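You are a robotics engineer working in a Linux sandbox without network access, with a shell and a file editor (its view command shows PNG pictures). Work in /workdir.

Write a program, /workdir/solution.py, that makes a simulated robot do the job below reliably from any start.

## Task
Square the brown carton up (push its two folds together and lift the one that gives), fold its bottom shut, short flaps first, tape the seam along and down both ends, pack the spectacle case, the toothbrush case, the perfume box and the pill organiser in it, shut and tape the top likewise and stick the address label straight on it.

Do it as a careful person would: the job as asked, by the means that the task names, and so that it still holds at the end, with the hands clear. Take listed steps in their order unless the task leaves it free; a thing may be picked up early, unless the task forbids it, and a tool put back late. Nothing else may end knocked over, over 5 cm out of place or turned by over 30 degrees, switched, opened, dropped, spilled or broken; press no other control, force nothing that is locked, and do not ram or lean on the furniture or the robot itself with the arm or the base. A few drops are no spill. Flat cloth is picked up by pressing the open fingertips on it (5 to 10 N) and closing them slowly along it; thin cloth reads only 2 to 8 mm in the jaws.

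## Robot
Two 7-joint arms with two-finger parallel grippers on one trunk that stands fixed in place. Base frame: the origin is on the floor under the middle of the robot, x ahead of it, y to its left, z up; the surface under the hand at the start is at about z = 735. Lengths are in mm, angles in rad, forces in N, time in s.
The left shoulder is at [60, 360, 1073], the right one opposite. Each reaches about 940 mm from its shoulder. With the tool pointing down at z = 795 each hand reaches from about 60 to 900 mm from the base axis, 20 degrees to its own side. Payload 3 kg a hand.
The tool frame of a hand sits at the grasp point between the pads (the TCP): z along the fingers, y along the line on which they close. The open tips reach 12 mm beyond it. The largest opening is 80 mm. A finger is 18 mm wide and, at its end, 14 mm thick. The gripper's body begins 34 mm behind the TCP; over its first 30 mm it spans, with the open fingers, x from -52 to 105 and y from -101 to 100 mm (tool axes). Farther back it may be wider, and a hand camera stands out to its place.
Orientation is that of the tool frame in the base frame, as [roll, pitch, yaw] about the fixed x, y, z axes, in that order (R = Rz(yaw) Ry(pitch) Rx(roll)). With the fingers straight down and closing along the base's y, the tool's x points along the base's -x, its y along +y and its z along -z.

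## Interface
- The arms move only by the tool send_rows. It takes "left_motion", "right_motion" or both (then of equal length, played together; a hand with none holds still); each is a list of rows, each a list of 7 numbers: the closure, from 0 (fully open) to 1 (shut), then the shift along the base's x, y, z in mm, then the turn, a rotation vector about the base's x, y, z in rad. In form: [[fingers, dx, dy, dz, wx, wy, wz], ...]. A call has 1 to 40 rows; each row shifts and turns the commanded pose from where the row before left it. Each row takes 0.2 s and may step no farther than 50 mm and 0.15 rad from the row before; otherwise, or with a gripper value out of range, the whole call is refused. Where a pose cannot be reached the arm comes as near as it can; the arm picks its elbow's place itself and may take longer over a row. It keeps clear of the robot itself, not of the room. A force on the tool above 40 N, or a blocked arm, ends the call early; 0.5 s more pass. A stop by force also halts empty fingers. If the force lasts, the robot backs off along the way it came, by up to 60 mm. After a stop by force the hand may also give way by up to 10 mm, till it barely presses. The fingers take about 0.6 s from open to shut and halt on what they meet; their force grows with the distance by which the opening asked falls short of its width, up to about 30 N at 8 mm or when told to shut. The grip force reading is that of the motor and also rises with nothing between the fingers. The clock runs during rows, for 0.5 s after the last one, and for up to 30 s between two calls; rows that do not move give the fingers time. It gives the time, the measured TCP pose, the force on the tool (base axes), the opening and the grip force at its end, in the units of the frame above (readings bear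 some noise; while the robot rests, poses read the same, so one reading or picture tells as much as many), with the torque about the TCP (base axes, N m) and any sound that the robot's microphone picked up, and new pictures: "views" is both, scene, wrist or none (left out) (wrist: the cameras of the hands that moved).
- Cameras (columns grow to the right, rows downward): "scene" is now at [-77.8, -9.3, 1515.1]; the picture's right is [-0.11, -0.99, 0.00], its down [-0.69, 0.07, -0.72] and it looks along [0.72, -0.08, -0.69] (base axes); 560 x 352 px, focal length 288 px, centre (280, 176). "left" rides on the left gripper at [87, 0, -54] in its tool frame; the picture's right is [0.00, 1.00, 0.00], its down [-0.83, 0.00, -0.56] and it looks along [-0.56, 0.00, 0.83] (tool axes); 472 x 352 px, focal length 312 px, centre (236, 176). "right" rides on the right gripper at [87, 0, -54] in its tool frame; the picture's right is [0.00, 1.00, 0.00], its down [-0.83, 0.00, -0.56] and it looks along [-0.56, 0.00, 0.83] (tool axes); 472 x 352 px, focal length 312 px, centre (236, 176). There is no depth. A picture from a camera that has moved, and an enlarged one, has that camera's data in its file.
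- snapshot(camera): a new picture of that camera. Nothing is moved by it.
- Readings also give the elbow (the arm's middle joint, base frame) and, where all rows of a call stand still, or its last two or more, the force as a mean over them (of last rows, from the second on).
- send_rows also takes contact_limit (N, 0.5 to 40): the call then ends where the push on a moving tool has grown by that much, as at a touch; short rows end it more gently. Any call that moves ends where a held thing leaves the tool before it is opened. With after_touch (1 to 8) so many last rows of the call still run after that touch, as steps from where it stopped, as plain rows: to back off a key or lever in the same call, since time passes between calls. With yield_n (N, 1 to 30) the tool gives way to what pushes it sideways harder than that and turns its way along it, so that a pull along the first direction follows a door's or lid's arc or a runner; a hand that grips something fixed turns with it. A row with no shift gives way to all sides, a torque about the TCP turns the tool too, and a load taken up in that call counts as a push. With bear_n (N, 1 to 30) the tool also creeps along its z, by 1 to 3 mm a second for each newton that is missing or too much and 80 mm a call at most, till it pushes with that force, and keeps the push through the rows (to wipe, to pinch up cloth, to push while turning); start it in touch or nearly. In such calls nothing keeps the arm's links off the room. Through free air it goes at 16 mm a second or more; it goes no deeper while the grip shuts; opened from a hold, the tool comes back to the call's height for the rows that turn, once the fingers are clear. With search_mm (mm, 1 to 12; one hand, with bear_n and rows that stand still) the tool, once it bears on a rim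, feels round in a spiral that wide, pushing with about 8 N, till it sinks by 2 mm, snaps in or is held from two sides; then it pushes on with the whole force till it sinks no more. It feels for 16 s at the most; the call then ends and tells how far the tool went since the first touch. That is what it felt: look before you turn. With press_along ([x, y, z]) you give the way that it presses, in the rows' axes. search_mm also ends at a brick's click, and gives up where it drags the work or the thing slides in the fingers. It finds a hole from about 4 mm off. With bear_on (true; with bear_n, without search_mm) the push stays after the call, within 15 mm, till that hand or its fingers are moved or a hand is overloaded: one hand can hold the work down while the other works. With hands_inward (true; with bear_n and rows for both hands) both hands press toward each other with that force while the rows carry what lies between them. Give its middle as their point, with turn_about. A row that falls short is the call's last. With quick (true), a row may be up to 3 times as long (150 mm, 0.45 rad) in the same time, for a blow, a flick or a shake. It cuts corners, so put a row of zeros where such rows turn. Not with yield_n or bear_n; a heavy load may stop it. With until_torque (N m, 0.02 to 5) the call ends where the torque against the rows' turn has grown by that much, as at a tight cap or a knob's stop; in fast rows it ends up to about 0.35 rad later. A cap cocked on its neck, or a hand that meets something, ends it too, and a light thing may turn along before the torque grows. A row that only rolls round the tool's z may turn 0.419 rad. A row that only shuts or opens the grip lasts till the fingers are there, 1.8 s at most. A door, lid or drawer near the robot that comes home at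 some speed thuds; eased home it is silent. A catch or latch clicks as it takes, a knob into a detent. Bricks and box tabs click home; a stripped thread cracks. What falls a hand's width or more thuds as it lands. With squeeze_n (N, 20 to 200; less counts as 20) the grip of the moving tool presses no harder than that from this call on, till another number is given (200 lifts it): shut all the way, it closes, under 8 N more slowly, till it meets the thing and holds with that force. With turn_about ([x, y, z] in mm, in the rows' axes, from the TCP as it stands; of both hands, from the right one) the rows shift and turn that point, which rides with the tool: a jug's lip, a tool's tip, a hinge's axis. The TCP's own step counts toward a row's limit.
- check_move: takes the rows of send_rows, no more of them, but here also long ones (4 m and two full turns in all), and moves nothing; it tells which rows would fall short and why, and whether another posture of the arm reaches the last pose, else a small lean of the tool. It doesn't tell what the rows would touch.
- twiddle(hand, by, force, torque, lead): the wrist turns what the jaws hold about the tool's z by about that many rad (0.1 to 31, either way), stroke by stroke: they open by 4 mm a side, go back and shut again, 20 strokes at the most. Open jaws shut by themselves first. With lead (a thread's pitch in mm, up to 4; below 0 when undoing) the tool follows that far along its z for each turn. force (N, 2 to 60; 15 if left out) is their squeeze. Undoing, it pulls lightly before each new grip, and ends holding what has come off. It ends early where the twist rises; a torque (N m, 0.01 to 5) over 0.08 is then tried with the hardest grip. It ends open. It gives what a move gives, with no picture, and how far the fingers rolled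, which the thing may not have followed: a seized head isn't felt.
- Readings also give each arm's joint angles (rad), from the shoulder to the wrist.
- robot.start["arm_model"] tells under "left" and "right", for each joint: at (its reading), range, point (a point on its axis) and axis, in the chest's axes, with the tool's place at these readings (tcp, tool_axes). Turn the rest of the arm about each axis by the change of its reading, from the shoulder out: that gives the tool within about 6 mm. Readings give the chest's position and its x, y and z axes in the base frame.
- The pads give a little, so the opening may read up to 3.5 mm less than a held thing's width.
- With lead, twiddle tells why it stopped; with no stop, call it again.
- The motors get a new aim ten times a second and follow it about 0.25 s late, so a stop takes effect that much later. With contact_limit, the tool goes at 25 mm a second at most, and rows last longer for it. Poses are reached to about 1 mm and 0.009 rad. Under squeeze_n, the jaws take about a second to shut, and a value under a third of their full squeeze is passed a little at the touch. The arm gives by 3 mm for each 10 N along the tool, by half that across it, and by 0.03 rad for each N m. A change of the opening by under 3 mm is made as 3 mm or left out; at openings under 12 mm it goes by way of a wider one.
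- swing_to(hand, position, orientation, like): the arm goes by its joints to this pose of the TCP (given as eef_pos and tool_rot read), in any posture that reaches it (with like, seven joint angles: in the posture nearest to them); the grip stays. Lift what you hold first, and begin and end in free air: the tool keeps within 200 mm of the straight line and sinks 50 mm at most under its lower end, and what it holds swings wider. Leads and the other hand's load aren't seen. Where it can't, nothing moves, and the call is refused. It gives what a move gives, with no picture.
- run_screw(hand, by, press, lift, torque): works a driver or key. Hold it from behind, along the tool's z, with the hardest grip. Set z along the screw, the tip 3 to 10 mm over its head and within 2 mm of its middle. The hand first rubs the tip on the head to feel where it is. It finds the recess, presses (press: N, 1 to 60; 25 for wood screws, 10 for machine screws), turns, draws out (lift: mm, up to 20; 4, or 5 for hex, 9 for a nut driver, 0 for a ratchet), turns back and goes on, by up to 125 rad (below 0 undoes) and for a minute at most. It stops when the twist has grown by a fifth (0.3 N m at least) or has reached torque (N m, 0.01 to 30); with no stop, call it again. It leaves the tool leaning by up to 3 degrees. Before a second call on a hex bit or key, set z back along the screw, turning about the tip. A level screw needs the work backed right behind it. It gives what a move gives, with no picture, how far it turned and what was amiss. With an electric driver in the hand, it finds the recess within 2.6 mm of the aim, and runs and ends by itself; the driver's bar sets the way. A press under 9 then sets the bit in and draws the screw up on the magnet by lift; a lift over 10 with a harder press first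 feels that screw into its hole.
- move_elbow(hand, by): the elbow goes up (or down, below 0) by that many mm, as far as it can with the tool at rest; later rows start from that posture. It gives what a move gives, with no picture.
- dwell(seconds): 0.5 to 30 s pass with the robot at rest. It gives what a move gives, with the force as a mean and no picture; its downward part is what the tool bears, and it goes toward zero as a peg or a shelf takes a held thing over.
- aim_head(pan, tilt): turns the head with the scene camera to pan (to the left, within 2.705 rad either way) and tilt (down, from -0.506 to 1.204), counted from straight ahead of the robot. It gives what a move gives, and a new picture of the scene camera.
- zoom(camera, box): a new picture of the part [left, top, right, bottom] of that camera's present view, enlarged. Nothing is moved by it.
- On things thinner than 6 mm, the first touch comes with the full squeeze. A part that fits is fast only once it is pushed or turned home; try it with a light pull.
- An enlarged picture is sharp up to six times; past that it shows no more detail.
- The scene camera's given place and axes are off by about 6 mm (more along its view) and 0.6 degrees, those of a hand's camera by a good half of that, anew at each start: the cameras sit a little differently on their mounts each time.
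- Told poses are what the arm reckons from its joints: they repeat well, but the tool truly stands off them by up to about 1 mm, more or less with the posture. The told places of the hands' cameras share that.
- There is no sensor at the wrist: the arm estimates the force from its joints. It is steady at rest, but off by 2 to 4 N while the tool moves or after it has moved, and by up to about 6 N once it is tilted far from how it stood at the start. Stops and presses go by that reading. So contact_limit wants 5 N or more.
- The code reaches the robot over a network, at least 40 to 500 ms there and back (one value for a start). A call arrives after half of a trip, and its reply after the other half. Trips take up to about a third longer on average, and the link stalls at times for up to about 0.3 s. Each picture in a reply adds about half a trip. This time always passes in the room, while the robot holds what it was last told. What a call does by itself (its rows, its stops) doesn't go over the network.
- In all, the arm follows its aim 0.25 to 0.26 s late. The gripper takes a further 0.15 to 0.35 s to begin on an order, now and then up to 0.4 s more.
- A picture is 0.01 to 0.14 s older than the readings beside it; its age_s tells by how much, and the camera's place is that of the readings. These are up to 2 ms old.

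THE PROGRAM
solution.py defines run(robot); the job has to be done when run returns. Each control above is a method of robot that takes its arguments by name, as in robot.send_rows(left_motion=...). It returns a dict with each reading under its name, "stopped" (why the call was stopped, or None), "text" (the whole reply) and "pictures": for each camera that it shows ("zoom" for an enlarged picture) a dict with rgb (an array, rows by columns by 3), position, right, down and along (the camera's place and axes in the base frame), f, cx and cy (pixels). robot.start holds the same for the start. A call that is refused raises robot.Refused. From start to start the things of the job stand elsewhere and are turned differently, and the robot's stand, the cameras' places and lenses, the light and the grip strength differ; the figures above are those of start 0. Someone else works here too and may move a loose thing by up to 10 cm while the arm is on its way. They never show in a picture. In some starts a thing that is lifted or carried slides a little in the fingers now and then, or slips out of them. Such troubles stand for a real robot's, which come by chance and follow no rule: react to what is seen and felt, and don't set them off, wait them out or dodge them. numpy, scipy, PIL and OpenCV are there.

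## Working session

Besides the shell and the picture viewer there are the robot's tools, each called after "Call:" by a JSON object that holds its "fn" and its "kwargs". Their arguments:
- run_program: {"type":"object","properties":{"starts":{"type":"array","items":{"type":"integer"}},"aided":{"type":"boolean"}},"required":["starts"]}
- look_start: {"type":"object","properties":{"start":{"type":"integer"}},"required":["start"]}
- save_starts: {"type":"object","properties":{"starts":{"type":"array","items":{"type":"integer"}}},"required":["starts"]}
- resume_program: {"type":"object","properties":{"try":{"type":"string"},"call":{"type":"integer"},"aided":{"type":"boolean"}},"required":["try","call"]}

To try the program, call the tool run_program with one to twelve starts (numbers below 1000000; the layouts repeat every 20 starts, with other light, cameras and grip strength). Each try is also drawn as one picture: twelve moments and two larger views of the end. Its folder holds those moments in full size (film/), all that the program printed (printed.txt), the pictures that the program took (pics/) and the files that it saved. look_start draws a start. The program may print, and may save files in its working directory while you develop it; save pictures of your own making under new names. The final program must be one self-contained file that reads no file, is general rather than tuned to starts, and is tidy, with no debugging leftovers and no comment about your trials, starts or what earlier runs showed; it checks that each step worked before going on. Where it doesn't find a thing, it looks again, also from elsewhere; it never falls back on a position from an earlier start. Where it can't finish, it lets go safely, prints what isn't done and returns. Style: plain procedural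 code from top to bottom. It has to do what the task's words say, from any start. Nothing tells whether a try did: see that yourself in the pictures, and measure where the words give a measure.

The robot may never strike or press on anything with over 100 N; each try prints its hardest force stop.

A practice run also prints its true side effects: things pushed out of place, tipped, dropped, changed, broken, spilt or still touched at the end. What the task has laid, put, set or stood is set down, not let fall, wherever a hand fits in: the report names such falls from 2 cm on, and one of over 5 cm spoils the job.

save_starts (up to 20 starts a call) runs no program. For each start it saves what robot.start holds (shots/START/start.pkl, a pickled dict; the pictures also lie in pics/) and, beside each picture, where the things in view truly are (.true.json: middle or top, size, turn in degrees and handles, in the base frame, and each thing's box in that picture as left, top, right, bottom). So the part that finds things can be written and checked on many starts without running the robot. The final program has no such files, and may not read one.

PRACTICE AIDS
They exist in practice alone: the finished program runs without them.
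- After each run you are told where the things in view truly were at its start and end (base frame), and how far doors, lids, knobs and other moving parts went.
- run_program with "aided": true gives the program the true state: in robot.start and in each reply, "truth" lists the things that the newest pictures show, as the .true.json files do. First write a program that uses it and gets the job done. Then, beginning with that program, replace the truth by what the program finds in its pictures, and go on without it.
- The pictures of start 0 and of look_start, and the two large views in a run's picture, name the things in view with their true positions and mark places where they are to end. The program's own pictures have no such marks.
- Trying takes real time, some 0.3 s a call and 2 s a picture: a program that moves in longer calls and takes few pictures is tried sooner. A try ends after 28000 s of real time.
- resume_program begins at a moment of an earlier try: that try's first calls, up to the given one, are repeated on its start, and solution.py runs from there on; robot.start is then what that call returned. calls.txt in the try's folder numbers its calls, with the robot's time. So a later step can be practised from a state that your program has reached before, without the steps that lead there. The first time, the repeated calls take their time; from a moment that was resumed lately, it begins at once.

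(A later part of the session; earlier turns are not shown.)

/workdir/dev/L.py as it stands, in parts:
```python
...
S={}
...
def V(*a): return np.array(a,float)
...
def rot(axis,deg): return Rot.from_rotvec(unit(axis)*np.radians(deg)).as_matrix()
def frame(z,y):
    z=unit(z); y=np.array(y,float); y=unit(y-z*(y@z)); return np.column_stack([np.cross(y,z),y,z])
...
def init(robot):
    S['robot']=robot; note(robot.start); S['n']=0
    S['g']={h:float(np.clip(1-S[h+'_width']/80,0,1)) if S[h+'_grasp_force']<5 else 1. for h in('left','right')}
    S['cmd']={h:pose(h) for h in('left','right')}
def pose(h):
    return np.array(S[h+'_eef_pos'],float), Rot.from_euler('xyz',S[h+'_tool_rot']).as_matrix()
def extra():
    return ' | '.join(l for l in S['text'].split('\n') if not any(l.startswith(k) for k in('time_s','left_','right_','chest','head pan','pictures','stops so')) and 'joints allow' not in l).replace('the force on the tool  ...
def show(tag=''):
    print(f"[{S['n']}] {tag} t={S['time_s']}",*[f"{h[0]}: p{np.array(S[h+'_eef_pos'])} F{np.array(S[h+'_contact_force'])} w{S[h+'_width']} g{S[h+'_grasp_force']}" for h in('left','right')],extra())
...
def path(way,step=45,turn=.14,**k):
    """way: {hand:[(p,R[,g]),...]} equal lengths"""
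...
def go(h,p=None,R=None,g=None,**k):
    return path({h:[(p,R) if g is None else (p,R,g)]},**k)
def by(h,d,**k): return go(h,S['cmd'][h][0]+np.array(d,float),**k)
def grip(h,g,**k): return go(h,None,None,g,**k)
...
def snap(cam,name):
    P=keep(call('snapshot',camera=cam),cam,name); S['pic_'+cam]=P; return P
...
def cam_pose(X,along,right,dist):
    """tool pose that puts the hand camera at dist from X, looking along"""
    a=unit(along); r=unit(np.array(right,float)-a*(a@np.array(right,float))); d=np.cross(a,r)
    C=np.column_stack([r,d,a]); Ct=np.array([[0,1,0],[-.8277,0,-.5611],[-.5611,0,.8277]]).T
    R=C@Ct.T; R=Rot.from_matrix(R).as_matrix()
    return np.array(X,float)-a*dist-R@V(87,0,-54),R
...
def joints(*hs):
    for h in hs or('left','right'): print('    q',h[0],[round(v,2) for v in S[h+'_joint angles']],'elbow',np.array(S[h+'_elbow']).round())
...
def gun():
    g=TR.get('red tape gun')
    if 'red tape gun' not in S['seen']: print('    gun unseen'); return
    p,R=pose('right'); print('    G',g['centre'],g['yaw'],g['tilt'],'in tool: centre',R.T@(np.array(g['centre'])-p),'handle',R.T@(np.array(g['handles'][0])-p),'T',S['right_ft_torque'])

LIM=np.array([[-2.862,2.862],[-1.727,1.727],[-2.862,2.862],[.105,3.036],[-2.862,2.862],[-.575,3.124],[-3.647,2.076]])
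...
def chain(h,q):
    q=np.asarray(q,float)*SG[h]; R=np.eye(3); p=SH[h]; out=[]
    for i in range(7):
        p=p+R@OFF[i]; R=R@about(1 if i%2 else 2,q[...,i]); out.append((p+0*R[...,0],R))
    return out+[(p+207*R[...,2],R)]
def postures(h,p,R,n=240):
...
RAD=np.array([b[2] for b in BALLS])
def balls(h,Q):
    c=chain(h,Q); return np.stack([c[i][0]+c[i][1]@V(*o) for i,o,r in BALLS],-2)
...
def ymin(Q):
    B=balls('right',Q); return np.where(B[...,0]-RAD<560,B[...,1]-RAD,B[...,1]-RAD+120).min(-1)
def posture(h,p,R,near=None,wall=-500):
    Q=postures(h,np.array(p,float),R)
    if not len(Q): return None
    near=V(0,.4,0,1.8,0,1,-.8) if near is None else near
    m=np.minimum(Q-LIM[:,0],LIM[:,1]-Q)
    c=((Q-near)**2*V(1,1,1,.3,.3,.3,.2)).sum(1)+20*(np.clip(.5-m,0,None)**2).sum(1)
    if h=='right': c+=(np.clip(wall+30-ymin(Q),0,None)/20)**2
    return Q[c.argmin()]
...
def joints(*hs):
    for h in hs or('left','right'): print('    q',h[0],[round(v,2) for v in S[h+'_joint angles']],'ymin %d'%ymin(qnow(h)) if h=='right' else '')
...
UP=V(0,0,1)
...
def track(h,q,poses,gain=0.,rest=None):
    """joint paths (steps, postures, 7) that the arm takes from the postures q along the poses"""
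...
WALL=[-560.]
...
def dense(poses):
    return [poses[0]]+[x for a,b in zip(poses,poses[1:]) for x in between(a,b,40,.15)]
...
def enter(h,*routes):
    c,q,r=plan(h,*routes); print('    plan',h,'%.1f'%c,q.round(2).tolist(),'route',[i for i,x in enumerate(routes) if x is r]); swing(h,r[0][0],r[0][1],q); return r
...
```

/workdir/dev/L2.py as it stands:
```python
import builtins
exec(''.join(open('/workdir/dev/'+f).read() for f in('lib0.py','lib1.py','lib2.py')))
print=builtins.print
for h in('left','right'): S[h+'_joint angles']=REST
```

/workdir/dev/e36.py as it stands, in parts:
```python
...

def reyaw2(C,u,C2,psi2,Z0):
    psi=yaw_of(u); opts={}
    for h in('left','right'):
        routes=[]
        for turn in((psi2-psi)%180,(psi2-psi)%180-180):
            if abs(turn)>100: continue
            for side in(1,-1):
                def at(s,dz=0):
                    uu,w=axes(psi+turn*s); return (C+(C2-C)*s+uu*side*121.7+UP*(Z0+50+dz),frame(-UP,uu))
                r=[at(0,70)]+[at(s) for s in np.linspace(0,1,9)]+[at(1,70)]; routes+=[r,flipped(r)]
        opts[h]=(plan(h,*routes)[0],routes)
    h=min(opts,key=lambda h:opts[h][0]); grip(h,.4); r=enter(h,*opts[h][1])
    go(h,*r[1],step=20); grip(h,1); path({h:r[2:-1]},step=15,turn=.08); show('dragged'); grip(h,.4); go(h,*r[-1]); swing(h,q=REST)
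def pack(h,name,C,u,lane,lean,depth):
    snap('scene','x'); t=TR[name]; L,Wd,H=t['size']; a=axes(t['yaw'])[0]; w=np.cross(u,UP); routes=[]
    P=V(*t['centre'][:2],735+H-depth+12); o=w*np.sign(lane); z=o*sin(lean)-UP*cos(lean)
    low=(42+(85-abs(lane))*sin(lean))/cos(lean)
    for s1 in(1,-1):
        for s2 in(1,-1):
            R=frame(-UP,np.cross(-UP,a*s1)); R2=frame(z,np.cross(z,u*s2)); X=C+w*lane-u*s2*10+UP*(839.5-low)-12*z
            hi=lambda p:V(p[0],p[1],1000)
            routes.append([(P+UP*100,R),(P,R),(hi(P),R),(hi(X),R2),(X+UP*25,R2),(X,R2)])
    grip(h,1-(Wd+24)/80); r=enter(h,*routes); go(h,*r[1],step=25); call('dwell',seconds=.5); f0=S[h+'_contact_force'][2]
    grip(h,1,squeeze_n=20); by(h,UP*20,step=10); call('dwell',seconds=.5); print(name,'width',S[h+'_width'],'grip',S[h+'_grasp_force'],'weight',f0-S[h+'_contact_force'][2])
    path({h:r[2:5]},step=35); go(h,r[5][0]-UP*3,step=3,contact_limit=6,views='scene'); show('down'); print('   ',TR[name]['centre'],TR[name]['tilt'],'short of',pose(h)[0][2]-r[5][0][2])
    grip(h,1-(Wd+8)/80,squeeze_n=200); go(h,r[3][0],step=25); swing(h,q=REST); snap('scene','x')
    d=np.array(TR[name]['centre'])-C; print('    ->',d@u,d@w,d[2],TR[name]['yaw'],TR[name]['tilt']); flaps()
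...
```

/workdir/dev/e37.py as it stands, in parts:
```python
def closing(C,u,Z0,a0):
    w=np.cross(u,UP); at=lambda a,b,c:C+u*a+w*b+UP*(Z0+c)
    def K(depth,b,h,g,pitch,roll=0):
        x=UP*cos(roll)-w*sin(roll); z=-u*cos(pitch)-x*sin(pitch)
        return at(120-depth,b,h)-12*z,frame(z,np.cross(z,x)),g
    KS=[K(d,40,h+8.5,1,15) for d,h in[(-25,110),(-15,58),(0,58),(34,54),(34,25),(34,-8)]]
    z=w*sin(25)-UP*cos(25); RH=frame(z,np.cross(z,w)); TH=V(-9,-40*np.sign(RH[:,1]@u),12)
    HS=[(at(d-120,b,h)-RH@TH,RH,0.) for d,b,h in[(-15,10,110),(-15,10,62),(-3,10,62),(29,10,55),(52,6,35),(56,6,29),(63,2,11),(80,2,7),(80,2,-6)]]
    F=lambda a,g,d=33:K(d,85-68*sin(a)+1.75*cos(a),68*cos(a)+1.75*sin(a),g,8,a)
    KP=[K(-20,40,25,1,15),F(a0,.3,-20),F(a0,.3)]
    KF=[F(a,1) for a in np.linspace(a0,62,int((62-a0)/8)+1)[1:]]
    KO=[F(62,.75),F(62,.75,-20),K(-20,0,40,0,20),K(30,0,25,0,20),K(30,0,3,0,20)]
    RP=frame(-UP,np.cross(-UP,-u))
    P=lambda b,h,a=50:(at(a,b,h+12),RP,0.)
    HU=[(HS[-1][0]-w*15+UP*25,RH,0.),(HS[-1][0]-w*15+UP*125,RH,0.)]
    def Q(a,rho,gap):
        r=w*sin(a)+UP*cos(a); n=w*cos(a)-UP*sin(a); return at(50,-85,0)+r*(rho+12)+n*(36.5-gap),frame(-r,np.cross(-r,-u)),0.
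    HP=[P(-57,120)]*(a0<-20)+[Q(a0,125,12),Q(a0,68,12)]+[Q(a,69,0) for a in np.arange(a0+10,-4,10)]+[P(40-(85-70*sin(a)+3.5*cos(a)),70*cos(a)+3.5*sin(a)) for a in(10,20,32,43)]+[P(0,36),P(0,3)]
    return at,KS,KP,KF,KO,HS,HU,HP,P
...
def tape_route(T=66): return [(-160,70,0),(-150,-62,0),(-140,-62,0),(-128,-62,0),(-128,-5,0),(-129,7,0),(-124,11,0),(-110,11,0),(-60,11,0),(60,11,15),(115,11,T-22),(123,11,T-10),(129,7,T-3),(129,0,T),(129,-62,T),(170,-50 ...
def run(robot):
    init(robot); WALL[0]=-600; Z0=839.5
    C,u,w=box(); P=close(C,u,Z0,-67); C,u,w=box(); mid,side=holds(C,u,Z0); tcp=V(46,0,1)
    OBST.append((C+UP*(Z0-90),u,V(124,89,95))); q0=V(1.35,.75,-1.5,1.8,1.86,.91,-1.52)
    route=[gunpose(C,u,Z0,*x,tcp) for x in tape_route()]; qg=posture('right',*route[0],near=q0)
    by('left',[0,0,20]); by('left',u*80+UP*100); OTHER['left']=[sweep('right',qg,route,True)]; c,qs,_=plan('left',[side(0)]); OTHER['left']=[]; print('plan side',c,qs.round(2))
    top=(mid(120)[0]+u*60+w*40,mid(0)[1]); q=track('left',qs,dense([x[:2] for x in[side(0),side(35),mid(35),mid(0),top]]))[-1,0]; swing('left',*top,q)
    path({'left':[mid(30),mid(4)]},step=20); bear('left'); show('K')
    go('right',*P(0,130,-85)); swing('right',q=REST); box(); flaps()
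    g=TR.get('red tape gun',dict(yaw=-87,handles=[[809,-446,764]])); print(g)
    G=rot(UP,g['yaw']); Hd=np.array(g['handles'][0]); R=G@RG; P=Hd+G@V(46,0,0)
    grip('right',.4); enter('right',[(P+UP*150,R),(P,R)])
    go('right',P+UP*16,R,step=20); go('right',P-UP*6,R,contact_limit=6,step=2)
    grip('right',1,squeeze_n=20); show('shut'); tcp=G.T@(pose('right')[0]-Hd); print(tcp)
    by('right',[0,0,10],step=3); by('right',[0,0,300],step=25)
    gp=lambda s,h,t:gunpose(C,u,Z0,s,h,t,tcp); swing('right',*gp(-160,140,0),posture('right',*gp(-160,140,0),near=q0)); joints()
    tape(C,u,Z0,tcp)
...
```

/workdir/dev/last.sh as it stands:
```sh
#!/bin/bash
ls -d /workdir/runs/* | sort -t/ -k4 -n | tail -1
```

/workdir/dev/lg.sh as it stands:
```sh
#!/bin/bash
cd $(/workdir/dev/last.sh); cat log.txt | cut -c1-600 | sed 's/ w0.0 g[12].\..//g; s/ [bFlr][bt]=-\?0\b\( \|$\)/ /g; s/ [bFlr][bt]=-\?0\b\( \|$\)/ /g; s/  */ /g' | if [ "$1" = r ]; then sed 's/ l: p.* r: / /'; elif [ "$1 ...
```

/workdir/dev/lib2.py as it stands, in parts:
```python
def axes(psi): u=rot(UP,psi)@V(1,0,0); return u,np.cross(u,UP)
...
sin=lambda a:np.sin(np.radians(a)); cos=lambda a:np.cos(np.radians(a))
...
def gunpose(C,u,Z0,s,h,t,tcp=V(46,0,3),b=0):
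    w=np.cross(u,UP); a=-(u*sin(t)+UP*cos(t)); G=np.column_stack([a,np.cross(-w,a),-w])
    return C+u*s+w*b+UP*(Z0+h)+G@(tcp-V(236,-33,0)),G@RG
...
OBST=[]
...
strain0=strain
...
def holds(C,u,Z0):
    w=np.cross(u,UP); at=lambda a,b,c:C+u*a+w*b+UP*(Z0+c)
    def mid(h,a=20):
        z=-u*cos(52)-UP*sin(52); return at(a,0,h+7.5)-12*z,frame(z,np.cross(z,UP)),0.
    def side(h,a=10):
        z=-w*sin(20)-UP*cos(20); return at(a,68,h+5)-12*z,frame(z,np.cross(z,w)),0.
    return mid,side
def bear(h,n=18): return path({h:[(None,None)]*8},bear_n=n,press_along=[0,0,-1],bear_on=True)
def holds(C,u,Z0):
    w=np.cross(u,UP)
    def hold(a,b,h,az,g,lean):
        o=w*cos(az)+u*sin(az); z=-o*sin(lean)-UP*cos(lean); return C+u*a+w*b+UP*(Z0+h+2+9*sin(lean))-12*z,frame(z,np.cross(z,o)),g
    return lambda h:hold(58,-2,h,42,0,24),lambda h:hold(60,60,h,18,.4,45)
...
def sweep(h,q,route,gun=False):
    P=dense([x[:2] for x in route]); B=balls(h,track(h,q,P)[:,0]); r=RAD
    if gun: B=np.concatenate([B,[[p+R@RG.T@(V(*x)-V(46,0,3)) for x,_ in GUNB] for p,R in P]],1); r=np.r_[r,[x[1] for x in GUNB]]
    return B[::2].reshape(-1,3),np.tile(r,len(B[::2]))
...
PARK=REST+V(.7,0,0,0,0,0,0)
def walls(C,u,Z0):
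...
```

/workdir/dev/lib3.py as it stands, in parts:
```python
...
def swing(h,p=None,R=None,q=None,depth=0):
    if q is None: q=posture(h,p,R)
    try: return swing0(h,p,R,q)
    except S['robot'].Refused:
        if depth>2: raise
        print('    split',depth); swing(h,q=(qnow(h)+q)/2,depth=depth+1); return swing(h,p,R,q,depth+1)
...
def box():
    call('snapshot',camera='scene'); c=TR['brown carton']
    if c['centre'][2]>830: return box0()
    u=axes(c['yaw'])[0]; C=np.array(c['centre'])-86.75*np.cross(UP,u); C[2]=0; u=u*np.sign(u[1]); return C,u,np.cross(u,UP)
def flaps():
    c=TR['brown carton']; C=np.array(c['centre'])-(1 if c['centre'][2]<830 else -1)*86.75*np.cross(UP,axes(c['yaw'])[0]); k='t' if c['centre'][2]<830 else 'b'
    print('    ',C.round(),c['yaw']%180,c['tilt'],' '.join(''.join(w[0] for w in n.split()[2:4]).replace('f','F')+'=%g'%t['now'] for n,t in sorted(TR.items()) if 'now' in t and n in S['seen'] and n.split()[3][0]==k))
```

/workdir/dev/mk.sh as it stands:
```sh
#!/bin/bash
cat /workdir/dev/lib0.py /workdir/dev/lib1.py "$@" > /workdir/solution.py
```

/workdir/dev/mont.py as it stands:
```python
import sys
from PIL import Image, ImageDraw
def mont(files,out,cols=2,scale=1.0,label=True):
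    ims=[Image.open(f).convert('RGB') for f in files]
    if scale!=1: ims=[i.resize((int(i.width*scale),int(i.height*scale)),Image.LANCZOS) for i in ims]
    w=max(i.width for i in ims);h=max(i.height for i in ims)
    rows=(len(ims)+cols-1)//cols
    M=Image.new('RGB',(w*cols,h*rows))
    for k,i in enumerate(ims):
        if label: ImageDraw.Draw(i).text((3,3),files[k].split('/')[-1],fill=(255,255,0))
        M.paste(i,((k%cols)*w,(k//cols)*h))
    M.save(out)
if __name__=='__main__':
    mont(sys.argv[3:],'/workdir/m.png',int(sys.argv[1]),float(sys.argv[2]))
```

```bash
cd /workdir; cat > /tmp/a.py <<'E'
exec(open('/workdir/dev/L2.py').read()); exec(open('/workdir/dev/lib3.py').read()); exec(open('/workdir/dev/e37.py').read())
WALL[0]=-530; tcp=V(46,0,1); import itertools
def hold(C,u,Z0,a,b,az,lean,spin):
    w=np.cross(u,UP); o=w*cos(az)+u*sin(az); z=-o*sin(lean)-UP*cos(lean); return C+u*a+w*b+UP*(Z0+2+9*sin(lean))-12*z,frame(z,np.cross(z,o))@rot(UP,spin)
for C,psi,Z0,T in itertools.product((V(690,-85,0),),(118,125,132),(921.5,839.5),(55,68)):
    u,w=axes(psi); OBST[:]=[(C+UP*(Z0-90),u,V(124,89,95))]
    r=[gunpose(C,u,Z0,*x,tcp) for x in tape_route(T)]; P=dense(r); Q=postures('right',*P[0],n=120); Q=Q[(Q[:,0]>.5)&(Q[:,1]>0)&(Q[:,2]<0)]
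    Tq=track('right',Q,P); miss=np.linalg.norm(chain('right',Tq)[-1][0]-np.array([p for p,R in P])[:,None],axis=-1).max(0)
    B=balls('right',Tq)[...,:11,:]; m=np.minimum(Tq-LIM[:,0],LIM[:,1]-Tq).min((0,2)); body=(np.hypot(B[...,0]+20,B[...,1])-RAD[:11]).min((0,2)); q6=Tq[...,5].min(0)
    c=miss**2+np.clip(.35-m,0,None)*30+np.clip(150-body,0,None)/15+np.clip(.3-q6,0,None)*8+np.clip(-500-ymin(Tq).min(0),0,None)/10; i=c.argmin()
    print(psi,Z0,T,'R %.1f m%.2f b%d q6 %.1f y%d'%(c[i],m[i],body[i],q6[i],ymin(Tq).min(0)[i]),Q[i].round(1),Tq[-8,i].round(1))
    SB,sr=sweep('right',Tq[len(P)//3,i],[P[len(P)//3]]+r[9:],True); out=[]
    for a,az,lean in itertools.product((20,60),(0,20,40,60),(30,45,60)):
        QL=postures('left',*hold(C,u,Z0,a,60,az,lean,0),n=60)
        if not len(QL): continue
        L=balls('left',QL); d=(np.linalg.norm(L[:,:11,None]-SB,axis=-1)-sr-RAD[:11,None]).min((1,2))
        s=np.minimum(d,70)-strain0('left',QL)*10; j=s.argmax(); out.append((round(s[j]),a,az,lean,round(d[j]),QL[j].round(1)))
    out.sort(key=lambda x:-x[0]); print('     ',*[x[:5] for x in out[:4]],out[0][5])
E
python3 /tmp/a.py
```

```text
118 921.5 55 R 19.9 m0.12 b-13 q6 0.1 y-406 [ 1.3  0.7 -1.5  1.8  1.9  0.8 -1.5] [ 2.1  1.5 -1.5  1.9  1.2  0.2 -0.6]
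      (21, 60, 40, 60, 21) (5, 20, 40, 60, 7) (-11, 60, 40, 45, -11) (-12, 60, 20, 30, -10) [-0.3  1.2  1.   1.3  0.2  1.1 -1.8]
118 921.5 68 R 27.7 m-0.13 b-13 q6 0.0 y-406 [ 1.3  0.7 -1.5  1.8  1.9  0.8 -1.5] [ 2.1  1.8 -1.5  1.9  1.   0.2 -0.4]
      (13, 60, 40, 60, 13) (-1, 20, 40, 60, 2) (-11, 60, 40, 45, -11) (-14, 20, 40, 45, -9) [-0.4  1.4  1.3  1.3 -0.2  1.1 -1.6]
118 839.5 55 R 22.9 m0.12 b0 q6 -0.5 y-406 [ 1.1  0.6 -1.2  1.9  2.   0.7 -1.7] [ 1.7  1.3 -1.1  1.4  2.5 -0.5 -2.2]
      (19, 60, 40, 60, 19) (-11, 60, 40, 45, -11) (-18, 60, 60, 60, -18) (-27, 20, 40, 45, -14) [-0.3  1.4  1.   1.2  0.   1.1 -1.8]
118 839.5 68 R 30.6 m-0.08 b0 q6 -0.7 y-406 [ 1.   0.4 -1.   1.9  1.9  0.5 -1.8] [ 1.7  1.6 -1.2  1.1  2.8 -0.6 -2.4]
      (6, 60, 40, 60, 15) (-8, 60, 40, 45, -8) (-25, 60, 40, 30, -25) (-28, 60, 60, 60, -28) [-0.4  1.5  1.2  1.2 -0.2  1.1 -1.7]
125 921.5 55 R 16.8 m0.22 b-9 q6 0.0 y-390 [ 1.2  0.9 -1.5  1.8  2.   1.1 -1.5] [ 2.1  1.4 -1.4  2.   1.7  0.1 -1.2]
      (57, 60, 20, 60, 64) (27, 60, 40, 60, 27) (25, 60, 20, 45, 25) (23, 20, 40, 60, 23) [-0.3  1.5  1.3  1.  -0.3  1.5 -1.7]
125 921.5 68 R 24.3 m-0.02 b-15 q6 0.0 y-390 [ 1.2  0.9 -1.5  1.8  2.   1.1 -1.5] [ 2.2  1.7 -1.4  2.   1.3  0.  -0.8]
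      (56, 60, 20, 60, 62) (36, 60, 20, 45, 36) (26, 20, 40, 60, 26) (24, 60, 40, 60, 24) [-0.3  1.5  1.3  1.  -0.3  1.5 -1.7]
125 839.5 55 R 19.4 m0.20 b-12 q6 -0.2 y-390 [ 1.1  0.7 -1.3  1.8  2.   0.9 -1.7] [ 2.   1.4 -1.2  1.7  2.5 -0.2 -2.1]
      (32, 60, 40, 60, 32) (25, 60, 20, 45, 25) (24, 20, 40, 60, 24) (18, 60, 20, 60, 43) [-0.2  1.1  0.7  1.4  0.5  0.9 -2. ]
125 839.5 68 R 23.0 m0.13 b-13 q6 -0.4 y-390 [ 1.2  0.9 -1.4  1.8  2.1  1.  -1.6] [ 1.9  1.5 -1.1  1.6  2.2 -0.4 -1.9]
      (30, 60, 40, 60, 30) (29, 60, 20, 45, 32) (25, 20, 40, 60, 26) (10, 20, 40, 45, 10) [-0.3  1.2  0.9  1.4  0.3  0.9 -1.9]
132 921.5 55 R 19.2 m0.19 b-28 q6 -0.0 y-366 [ 1.1  0.8 -1.4  1.6  1.9  1.1 -1.5] [ 2.2  1.4 -1.4  2.   2.3  0.1 -1.9]
      (70, 20, 20, 60, 71) (69, 60, 20, 60, 69) (59, 60, 0, 45, 61) (39, 20, 20, 45, 39) [-0.2  1.4  1.2  1.  -0.1  1.3 -1.7]
132 921.5 68 R 24.4 m0.05 b-28 q6 -0.2 y-366 [ 1.1  0.8 -1.4  1.6  1.9  1.1 -1.5] [ 2.2  1.6 -1.4  1.9  2.4 -0.  -1.9]
      (70, 20, 20, 60, 73) (70, 60, 20, 60, 72) (50, 60, 0, 45, 52) (49, 20, 20, 45, 49) [-0.2  1.4  1.2  1.  -0.1  1.3 -1.7]
132 839.5 55 R 21.9 m0.05 b-18 q6 0.1 y-366 [ 1.1  1.  -1.4  1.7  2.1  1.2 -1.6] [ 2.2  1.5 -1.4  1.9  2.6  0.1 -2. ]
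      (70, 60, 20, 60, 72) (63, 20, 20, 60, 72) (43, 60, 0, 45, 50) (39, 20, 20, 45, 39) [-0.2  1.2  0.7  1.2  0.4  1.2 -2. ]
132 839.5 68 R 27.0 m-0.06 b-19 q6 -0.1 y-366 [ 1.   0.8 -1.3  1.7  2.   1.1 -1.7] [ 2.2  1.7 -1.3  1.8  2.9 -0.1 -2.3]
      (70, 60, 20, 60, 77) (53, 20, 20, 45, 53) (47, 20, 20, 60, 55) (42, 60, 20, 45, 42) [-0.3  1.3  0.9  1.2  0.1  1.2 -1.9]
```

```bash
cd /workdir; cat > /tmp/a.py <<'E'
exec(open('/workdir/dev/L2.py').read()); exec(open('/workdir/dev/lib3.py').read()); exec(open('/workdir/dev/e37.py').read())
tcp=V(46,0,1); import itertools
def best(C,psi,Z0,T):
    u,w=axes(psi); OBST[:]=[(C+UP*(Z0-90),u,V(124,89,95))]
    r=[gunpose(C,u,Z0,*x,tcp) for x in tape_route(T)]; P=dense(r); Q=postures('right',*P[0],n=100)
    if not len(Q): return 'none'
    Tq=track('right',Q,P); miss=np.linalg.norm(chain('right',Tq)[-1][0]-np.array([p for p,R in P])[:,None],axis=-1).max(0)
    B=balls('right',Tq)[...,:11,:]; m=np.minimum(Tq-LIM[:,0],LIM[:,1]-Tq); m[...,3]=np.minimum(m[...,3],Tq[...,3]-.45); m=m.min((0,2)); body=(np.hypot(B[...,0]+130,B[...,1])-RAD[:11]-70).min((0,2)); q6=Tq[...,5].min(0)
    own=(np.hypot(B[...,5:,0]-60,B[...,5:,1]+360)-RAD[5:11]-70).min((0,2)); low=(B[...,2]-RAD[:11]).min((0,2)); y=ymin(Tq).min(0)
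    c=miss**2+np.clip(.4-m,0,None)*30+np.clip(40-body,0,None)/10+np.clip(40-own,0,None)/10+np.clip(.4-q6,0,None)*8+np.clip(-510-y,0,None)/10+np.clip(790-low,0,None)/5; i=c.argmin()
    return '%4.1f m%.1f b%3d o%3d q%4.1f y%d %s'%(min(c[i],99),m[i],body[i],own[i],q6[i],y[i],'in ' if Q[i,0]>.9 else 'out' if Q[i,0]<-.4 else 'up ')
for psi in(110,125,140,150,160,170,180,195):
    for C in(V(690,-85,0),V(730,-40,0)):
        print(psi,C[:2],*[best(C,psi,Z0,68) for Z0 in(921.5,839.5)],sep=' | ')
E
python3 /tmp/a.py
```

```text
110 | [690. -85.] | 15.1 m0.5 b289 o208 q-0.1 y-622 out | 18.3 m0.4 b341 o257 q 0.4 y-687 out
110 | [730. -40.] |  9.8 m0.4 b260 o250 q-0.0 y-572 out | 13.0 m0.4 b292 o283 q 0.1 y-617 out
125 | [690. -85.] | 17.6 m0.5 b306 o212 q 0.3 y-674 out | 20.3 m0.3 b306 o237 q 0.0 y-661 out
125 | [730. -40.] | 13.9 m0.5 b294 o246 q 0.1 y-622 out | 17.7 m0.3 b349 o279 q 0.1 y-637 out
140 | [690. -85.] | 21.8 m0.3 b243 o134 q-0.0 y-658 out | 29.0 m0.0 b243 o185 q-0.0 y-659 out
140 | [730. -40.] | 18.4 m0.2 b287 o199 q 0.3 y-625 out | 24.7 m0.0 b287 o234 q 0.2 y-627 out
150 | [690. -85.] | 29.9 m-0.2 b-88 o200 q 0.5 y-333 up  | 38.1 m-0.3 b237 o175 q 0.2 y-665 out
150 | [730. -40.] | 25.3 m0.0 b272 o172 q 0.2 y-625 in  | 33.0 m-0.3 b272 o214 q 0.2 y-630 out
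160 | [690. -85.] | 28.0 m-0.4 b -5 o 89 q 0.4 y-505 up  | 34.3 m-0.5 b 23 o 84 q 0.1 y-540 up 
160 | [730. -40.] | none | 66.8 m-0.8 b221 o187 q-1.4 y-578 up 
170 | [690. -85.] | none | 34.7 m-0.7 b207 o 17 q 0.6 y-489 up 
170 | [730. -40.] | none | none
180 | [690. -85.] | none | none
180 | [730. -40.] | none | none
195 | [690. -85.] | none | none
195 | [730. -40.] | none | none
```

```bash
cd /workdir; cat > /tmp/a.py <<'E'
exec(open('/workdir/dev/L2.py').read()); exec(open('/workdir/dev/lib3.py').read()); exec(open('/workdir/dev/e37.py').read())
import itertools
def best(C,psi,Z0,T,tcp):
    u,w=axes(psi)
    r=[gunpose(C,u,Z0,*x,tcp) for x in tape_route(T)[:-2]]; P=dense(r); Q=postures('right',*P[0],n=160)
    if not len(Q): return 'none'
    Tq=track('right',Q,P); miss=np.linalg.norm(chain('right',Tq)[-1][0]-np.array([p for p,R in P])[:,None],axis=-1).max(0)
    B=balls('right',Tq)[...,:11,:]; m=np.minimum(Tq-LIM[:,0],LIM[:,1]-Tq); m[...,3]=np.minimum(m[...,3],Tq[...,3]-.45); m=m.min((0,2)); body=(np.hypot(B[...,0]+130,B[...,1])-RAD[:11]-70).min((0,2)); q6=Tq[...,5].min(0)
    y=ymin(Tq).min(0); dq=np.abs(np.diff(Tq,axis=0)).max((0,2))
    c=miss**2+np.clip(.4-m,0,None)*30+np.clip(30-body,0,None)/20+np.clip(.3-q6,0,None)*5+np.clip(-500-y,0,None)/3+np.clip(dq-.3,0,None)*10; i=c.argmin()
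    return '%4.1f m%.1f b%3d q%4.1f dq%.1f y%d %s'%(min(c[i],99),m[i],body[i],q6[i],dq[i],y[i],Q[i,:3].round(1))
for pitch,tcp in((28,V(46,0,1)),(36,V(48,0,9)),(43,V(50,0,17))):
    RG=frame(V(sin(pitch),0,-cos(pitch)),V(0,-1,0))
    for psi in(115,125):
      for C in(V(690,-85,0),V(720,-30,0)):
        print(pitch,psi,C[:2],*[best(C,psi,Z0,66,tcp) for Z0 in(921.5,839.5)],sep=' | ')
E
python3 /tmp/a.py
```

```text
28 | 115 | [690. -85.] | 20.4 m-0.1 b-36 q 0.0 dq0.3 y-400 [-1.8 -0.7  1.6] | 24.4 m-0.2 b 35 q-0.8 dq0.2 y-400 [ 1.   0.4 -0.9]
28 | 115 | [720. -30.] | 19.5 m-0.1 b-17 q 0.0 dq0.2 y-345 [-1.9 -0.6  1.9] | 21.1 m-0.1 b-10 q-0.7 dq0.3 y-446 [ 0.2  0.6 -0.3]
28 | 125 | [690. -85.] | 12.0 m0.2 b-26 q-0.4 dq0.1 y-390 [-2.  -0.6  1.8] | 13.6 m0.2 b-32 q-0.4 dq0.2 y-390 [ 1.2  1.  -1.5]
28 | 125 | [720. -30.] | 15.0 m0.1 b 27 q-0.5 dq0.3 y-417 [ 0.4  0.4 -0.2] | 16.0 m0.0 b 18 q-0.5 dq0.1 y-331 [ 0.9  0.6 -0.9]
36 | 115 | [690. -85.] | 15.2 m0.2 b-36 q-0.1 dq0.6 y-485 [-0.2  0.1  0.4] | 20.2 m0.0 b-35 q-0.6 dq0.3 y-501 [ 0.2  0.5 -0.3]
36 | 115 | [720. -30.] |  5.0 m0.4 b  3 q-0.2 dq0.4 y-500 [-0.4  0.3  0.7] | 21.3 m-0.2 b-18 q 0.0 dq0.3 y-323 [-2.  -0.6  2. ]
36 | 125 | [690. -85.] | 16.1 m0.1 b-37 q-0.2 dq0.3 y-404 [ 0.8  0.3 -0.8] | 21.9 m-0.2 b-31 q 0.0 dq0.3 y-369 [-2.  -0.9  1.7]
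36 | 125 | [720. -30.] | 10.9 m0.2 b-35 q-0.1 dq0.4 y-500 [-0.3  0.4  0.6] | 23.0 m-0.2 b-36 q 0.0 dq0.3 y-309 [ 1.1  0.8 -1.2]
43 | 115 | [690. -85.] |  2.0 m0.6 b 35 q 0.0 dq0.4 y-448 [ 0.5  0.1 -0.3] | 18.6 m-0.0 b-36 q-0.1 dq0.3 y-427 [ 0.5  0.2 -0.4]
43 | 115 | [720. -30.] |  1.1 m0.6 b 37 q 0.1 dq0.2 y-438 [ 0.3  0.2 -0.1] |  6.1 m0.4 b 29 q-0.2 dq0.3 y-510 [-0.5  0.4  0.7]
43 | 125 | [690. -85.] |  2.9 m0.6 b145 q 0.0 dq0.5 y-490 [-0.2  0.2  0.4] | 20.8 m-0.1 b-36 q-0.0 dq0.2 y-365 [-2.1 -0.6  2. ]
43 | 125 | [720. -30.] |  1.1 m0.7 b 75 q 0.1 dq0.3 y-478 [-0.2  0.4  0.4] | 14.4 m0.1 b-36 q-0.1 dq0.3 y-500 [-0.3  0.5  0.6]
```

```bash
cd /workdir; python3 - <<'E'
s=open('dev/e37.py').read()
a=s.index("    def Q(a,rho,gap):"); b=s.index("+[P(40-(85")
s=s[:a]+'''    def Q(a,ins,gap):
        r=lambda a:w*sin(a)+UP*cos(a); n=lambda a:w*cos(a)-UP*sin(a); l=a*.45
        return at(50,-85,0)+r(a)*85-n(a)*3.5+n(l)*(40-gap)-r(l)*(ins-12),frame(-r(l),np.cross(-r(l),-u)),0.
    HP=[P(-57,120)]*(a0<-20)+[Q(a0,-35,16),Q(a0,22,16)]+[Q(a,16-a/10,0) for a in np.arange(a0+10,-4,10)]'''+s[b:]
s=s.replace("C,u,w=box(); P=close","C,u,w=box(); reyaw2(C,u,V(690,-85,0),127,Z0); C,u,w=box() if 'Fake' not in str(type(robot)) else (V(690,-85,0),*axes(127)); P=close").replace("-67); C,u,w=box();","-67); C,u,w=box() if 'Fake' not in str(type(robot)) else (C,u,w);").replace("T=66","T=56")
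e=open('dev/e36.py').read(); s=e[e.index('def reyaw2'):e.index('def pack')]+s
open('dev/e37.py','w').write(s)
E
dev/mk.sh dev/lib2.py dev/lib3.py dev/e37.py; python3 dev/fake.py dev/lib2.py,dev/lib3.py,dev/e37.py 700 -129 125 up 2>&1 | cut -c1-110
```

```text
    plan right 0.2 [0.44, 0.45, 0.1, 1.74, -0.05, 0.95, -0.05] route [0]
    plan left 2.2 [-0.56, 0.54, 1.0, 2.15, 2.35, 0.52, 0.1] route [0]
    plan right 1.1 [-0.51, 0.73, 0.89, 1.76, -0.67, 0.55, -3.14] route [0]
  !! call 30 arms 11 balls (np.int64(13), np.int64(10))
  !! call 31 arms 13 balls (np.int64(13), np.int64(10))
plan side 3.1021033046289603 [-0.2  1.3  1.   1.1 -0.2  1.2 -1.8]
    plan right 0.7 [-0.07, 0.83, -0.0, 1.27, -0.56, 1.05, -1.41] route [0]
    plan right 0.8 [0.11, 0.72, -0.28, 1.14, -0.32, 1.25, -1.62] route [0]
```

Call:
{"fn": "resume_program", "kwargs": {"try": "056_start14", "call": 248, "aided": true}}

```text
start 14: the program ran to its end; ended at 702 s after 78 calls; force stops 1, the hardest at 44 N; side effects: none; picture: runs/057_start14/film.png
truly, at the start (base frame, mm): brown carton middle [713.0, -28.0, 737.0], turned -93.0 degrees; spectacle case middle [615.0, 276.0, 752.0], turned 95.0 degrees; brown carton inside top [668.0, -26.0, 823.0], turned -93.0 degrees; toothbrush case middle [673.0, -465.0, 748.0], turned -82.0 degrees; perfume box middle [703.0, 228.0, 753.0], turned -72.0 degrees; pill organiser middle [591.0, -396.0, 746.0], turned 77.0 degrees; address label middle [814.0, 200.0, 810.0], turned -93.0 degrees; brown carton back bottom flap middle [611.0, -193.0, 747.0], turned to 0.0 degrees (shut 90.0, open 0.0); brown carton back wall middle [705.0, -197.0, 747.0], turned to 178.0 degrees (shut 90.0, open 0.0); label feeder middle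 [840.0, 199.0, 772.0], turned -93.0 degrees; brown carton left bottom flap middle [625.0, 12.0, 744.0], turned to 0.0 degrees (shut 90.0, open 0.0); brown carton front bottom flap middle [619.0, -23.0, 737.0], turned to 0.0 degrees (shut 90.0, open 0.0); brown carton left wall middle [714.0, 7.0, 744.0], turned to 2.0 degrees (shut 90.0, open 0.0); brown carton back top flap middle [798.0, -202.0, 747.0], turned to 0.0 degrees (shut 90.0, open 0.0); brown carton left top flap middle [804.0, 3.0, 744.0], turned to 0.0 degrees (shut 90.0, open 0.0); brown carton front top flap middle [806.0, -32.0, 737.0], turned to 0.0 degrees (shut 90.0, open 0.0)
truly, at the end (base frame, mm): brown carton middle [835.0, -126.0, 787.0], turned -75.0 degrees; spectacle case middle [788.0, -117.0, 759.0], turned -74.0 degrees; toothbrush case middle [784.0, -122.0, 789.0], turned 107.0 degrees; perfume box middle [703.0, 228.0, 753.0], turned -72.0 degrees; pill organiser middle [705.0, -150.0, 753.0], turned 107.0 degrees; address label middle [814.0, 201.0, 810.0], turned -93.0 degrees; brown carton right top flap middle [772.0, -225.0, 837.0], turned to 86.1 degrees (shut 90.0, open 0.0); brown carton left wall middle [719.0, -32.0, 787.0], turned to 89.8 degrees (shut 90.0, open 0.0); brown carton right wall middle [784.0, -267.0, 787.0], turned to 89.8 degrees (shut 90.0, open 0.0); brown carton left top flap middle [730.0, -73.0, 837.0], turned to 85.8 degrees (shut 90.0, open 0.0); brown carton back top flap middle [692.0, -166.0, 873.0], turned to 35.7 degrees (shut 90.0, open 0.0); brown carton front top flap middle [812.0, -132.0, 874.0], turned to 33.1 degrees (shut 90.0, open 0.0); label feeder middle [840.0, 199.0, 772.0], turned -93.0 degrees; brown carton right bottom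 flap middle [772.0, -225.0, 740.0], turned to 89.7 degrees (shut 90.0, open 0.0); brown carton back wall middle [668.0, -173.0, 787.0], turned to 90.2 degrees (shut 90.0, open 0.0); red tape gun middle [832.0, -541.0, 764.0], turned -87.0 degrees
truly, parts that move: brown carton back bottom flap turns from 90 (shut) to 0 (open) degrees: 0 at the start, 0 to 90.1 on the way, 90 at the end; brown carton back wall turns from 90 (shut) to 0 (open) degrees: 178 at the start, 90.2 to 178 on the way, 90.2 at the end; brown carton left bottom flap turns from 90 (shut) to 0 (open) degrees: 0 at the start, 0 to 89.9 on the way, 89.7 at the end; brown carton front bottom flap turns from 90 (shut) to 0 (open) degrees: 0 at the start, 0 to 90.2 on the way, 90 at the end; brown carton left wall turns from 90 (shut) to 0 (open) degrees: 2 at the start, 2 to 89.8 on the way, 89.8 at the end; brown carton back top flap turns from 90 (shut) to 0 (open) degrees: 0 at the start, -125.2 to 90.3 on the way, 35.7 at the end; brown carton left top flap turns from 90 (shut) to 0 (open) degrees: 0 at the start, -0.1 to 94.8 on the way, 85.8 at the end; brown carton front top flap turns from 90 (shut) to 0 (open) degrees: 0 at the start, -131.2 to 90.3 on the way, 33.1 at the end
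```

```bash
cd /workdir; dev/lg.sh | grep -v plan; cd $(dev/last.sh); python3 /workdir/dev/mont.py 3 0.8 a[12].png walls.png
```

```text
[6] dragged t=542.2 l: p[ 433.7 359.9 1329.3] F[-2.1 -1. -1. ] w53.1 g0.1 r: p[616.5 11.9 890.4] F[ 1. -1. 1.6] w3.3 g31.7 
[15] short t=562.4 l: p[663.2 18.8 904.5] F[-6.3 5.2 -3.9] r: p[ 732.4 -118.9 909.3] F[ 2. -4.7 2.6] w79.9 g0.0 
 [695. -92. 787.] 126.0 90 bt=-65.9 Ft=-69.1 lt=23.1 rt=33.9
[16] short t=564.8 l: p[664.4 16.1 847.2] F[-3.9 2. 7.8] r: p[712.4 -98. 884.3] F[ 1.7 -0.9 5.5] w79.9 g0.0 
 [695. -92. 787.] 126.0 90 bt=-65.9 Ft=-69.1 lt=90.7 rt=63.6
[17] short t=567.5 l: p[664.5 16.2 846.3] F[-3.9 1.7 6.9] r: p[693.4 -80.9 848.9] F[-0.2 -2. 4.5] w79.9 g0.1 
 [695. -92. 787.] 126.0 90 bt=-65.9 Ft=-69.1 lt=92.6 rt=91.4
[19] pinch t=573.0 l: p[749.7 85.3 864.8] F[-2.4 2.9 -0.1] w3.3 g31.7 r: p[693.2 -81.2 849.3] F[-2.1 -2.7 4.9] w79.9 g0.1 
 [694. -92. 787.] 126.0 90 bt=-65.9 Ft=-67 lt=91.5 rt=91.1
[22] long1 t=577.5 l: p[702.3 49.4 910.5] F[-1.8 5.7 -2.7] w3.3 g32.3 r: p[693.5 -81.1 849. ] F[-0.4 -2.3 5.1] w79.9 g0.1 
 [694. -91. 790.] 126.0 90 bt=-65.9 Ft=-2.9 lt=94.8 rt=92.4
[23] long1 t=581.5 l: p[649.3 10.9 875.2] F[-2.8 6.2 -1.4] w3.3 g31.9 r: p[693.6 -81.9 849. ] F[-1.9 -3.3 5.1] w79.9 g0.1 
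 [694. -93. 789.] 127.0 90 bt=-65.9 Ft=60.3 lt=94.7 rt=92.5
[24] over2 t=587.1 l: p[649.3 9.3 875.1] F[-3.7 2.4 -0.1] w3.3 g32.0 r: p[ 549.3 -128.1 873.7] F[-1.9 -1. 2.4] w79.9 g0.1 
 [696. -94. 791.] 127.0 91 bt=-65.8 Ft=59.5 lt=88 rt=87.9
[26] long2 t=590.9 l: p[649.8 9.5 875. ] F[-1.2 3.1 0.7] w3.3 g31.8 r: p[613.2 -79.7 920.8] F[-3.4 -3.2 0.2] w79.9 g0.1 
 [695. -94. 790.] 127.0 90 bt=-5.2 Ft=60.7 lt=88.1 rt=88
[27] long2 t=594.1 l: p[649.2 9.4 875.4] F[-3.4 2.2 -1. ] w3.3 g32.0 r: p[660.7 -43.8 889.2] F[0.2 0.6 4.5] w79.9 g0.1 
 [696. -94. 791.] 127.0 91 bt=55.6 Ft=59.2 lt=88 rt=87.9
[30] both t=599.3 l: p[617.2 52.3 875. ] F[-1.2 2.2 1.7] w20.5 g0.1 r: p[662.5 -42.8 861.5] F[-0.9 1.1 15.6] w79.5 g0.0 
 [696. -91. 787.] 128.0 90 bt=80.4 Ft=78.2 lt=89.2 rt=89.2
 [696. -91. 787.] 128.0 90 bt=90 Ft=90 lt=89.7 rt=89.7
[40] K t=619.3 l: p[659.1 -42. 854.1] F[-6.1 3.7 17.9] w79.9 g0.0 r: p[ 742.3 -151.5 852.7] F[2.9 1.8 3.8] w79.9 g0.0 
 [698. -92. 787.] 129.0 90 bt=90.3 Ft=90.3 lt=90 rt=90
{'yaw': -87, 'handles': [[809, -446, 764]]}
[48] shut t=636.2 l: p[659.3 -42.1 854.1] F[-5.5 2.7 17.8] w79.9 g0.0 r: p[ 811.7 -490.7 760.2] F[-1. 2.4 4.4] w22.1 g19.5 
[44.8 0.4 -3.8]
 q l [-0.07, 0.92, 0.72, 1.61, -0.23, 0.67, -1.18] 
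 q r [1.08, 0.74, -1.33, 1.66, 1.87, 1.0, -1.54] ymin -361
(-150, -62, 0) roller -148.0 -63 F -0.1 -2.9 T -0.05 w 22.1 
(-140, -62, 0) roller -138.7 -62 F 0.5 -2.9 T -0.13 w 22.1 
(-128, -62, 0) roller -132.2 -63 F -3.6 -2.3 T -0.72 w 22.4 
(-128, -35, 0) roller -131.9 -35 F -2.2 -6.3 T -0.63 w 22.4 
(-128, -5, 0) roller -131.8 -6 F -2.2 -5.2 T -0.57 w 22.4 
(-60, 11, 0) roller -57.6 14 F -2.4 3.8 T -0.07 w 22.1 
(115, 11, 34) roller 115.0 11 F 0.6 6.4 T -0.43 w 22.4 
(129, 0, 56) roller 132.0 -6 F 3.1 -1.4 T 0.47 w 22.1 
(129, -30, 56) roller 131.9 -34 F 3.1 -1.9 T 0.28 w 22.1 
(129, -62, 56) roller 131.9 -66 F 3.2 -1.2 T 0.45 w 22.4 
 q r [2.06, 1.62, -1.26, 1.75, 2.57, -0.04, -1.89] ymin -231
(170, 60, 41) roller 170.9 59 F 1.3 -2.7 T -0.00 w 22.4 
 [ 751. -148. 787.] 105.0 90 bt=35.7 Ft=33.1 lt=85.8 rt=86.1
```

```bash
cd /workdir; sed -n '286,293p' runs/057_start14/calls.txt; cat > dev/e38.py <<'E'
def run(robot):
    init(robot); WALL[0]=-600; Z0=839.5; S['g']['left']=0
    C,u,w=box(); bear('left'); q0=V(1.35,.75,-1.5,1.8,1.86,.91,-1.52); OBST.append((C+UP*(Z0-90),u,V(124,89,95)))
    G=rot(UP,-87); Hd=V(809,-446,764); R=G@RG; A=65; P=Hd+G@V(A,0,2)
    for n,al,rt in(('g1',V(0.01,0,-1),V(0,-1,0)),('g2',V(1,0,-.7),V(0,-1,0))):
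        X=cam_pose(Hd+G@V(110,0,0),al,rt,270); swing('right',*X); snap('right',n)
    grip('right',.58); enter('right',[(P+UP*150,R),(P,R)])
    path({'right':[(P+UP*30-G[:,0]*8,R),(P-G[:,0]*8,R)]},step=12); go('right',P,R,step=3)
    grip('right',1,squeeze_n=20); show('shut'); tcp=G.T@(pose('right')[0]-Hd); print(tcp); snap('right','x'); gun()
    by('right',[0,0,10],step=3); by('right',[0,0,300],step=25); snap('right','x'); gun()
    gp=lambda s,h,t:gunpose(C,u,Z0,s,h,t,tcp); swing('right',*gp(-160,140,0),posture('right',*gp(-160,140,0),near=q0)); joints()
    mid,side=holds(C,u,Z0)
    def to(*W,**k):
        path({'right':[gp(*x) for x in W]},**{'step':8,'turn':.06,**k})
        p,R=pose('right'); X=p+R@RG.T@(V(236,-33,0)-tcp)-C; F=np.array(S['right_contact_force'])
        print(W[-1],'roller %.1f %.0f F %.1f %.1f T %.2f'%(X@u,X[2]-Z0,F@u,F[2],S['right_ft_torque']@w),'w',S['right_width'],extra()[:150])
    to((-160,70,0),(-150,-62,0),step=20); to((-140,-62,0)); to((-128,-62,0),step=3); to((-122,-62,0),step=3); to((-122,-35,0)); to((-122,-8,0)); to((-126,7,0),(-120,11,0),(-110,11,0),(-60,11,0),views='right'); gun()
    by('left',[0,0,35],step=15,views='scene'); flaps(); path({'left':[side(35),side(3)]},step=25); bear('left')
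    to((60,11,15),(115,11,38),step=12); to((123,11,50),(129,7,58),(129,0,60)); to((127,-30,60)); to((125,-62,60)); joints('right'); to((170,-50,50),(170,60,45),step=20)
    by('left',UP*60+w*40); swing('left',q=PARK)
    swing('right',*gp(-160,150,0),posture('right',*gp(-160,150,0),near=q0)); snap('right','x'); gun(); enter('right',[(P+UP*300,R),(P,R)])
    go('right',P+UP*12,R,step=25); go('right',P-UP*6,R,contact_limit=6,step=2); grip('right',.4,squeeze_n=200); by('right',UP*150)
    C,u,v=box(); walls(C,u,Z0); flaps()
E
dev/mk.sh dev/lib2.py dev/lib3.py dev/e38.py
```

```text
286 614.8 s swing_to
287 617.0 s send_rows
288 619.3 s send_rows
289 621.3 s send_rows
290 624.7 s swing_to
291 624.9 s snapshot
292 626.2 s send_rows
293 629.2 s swing_to
```

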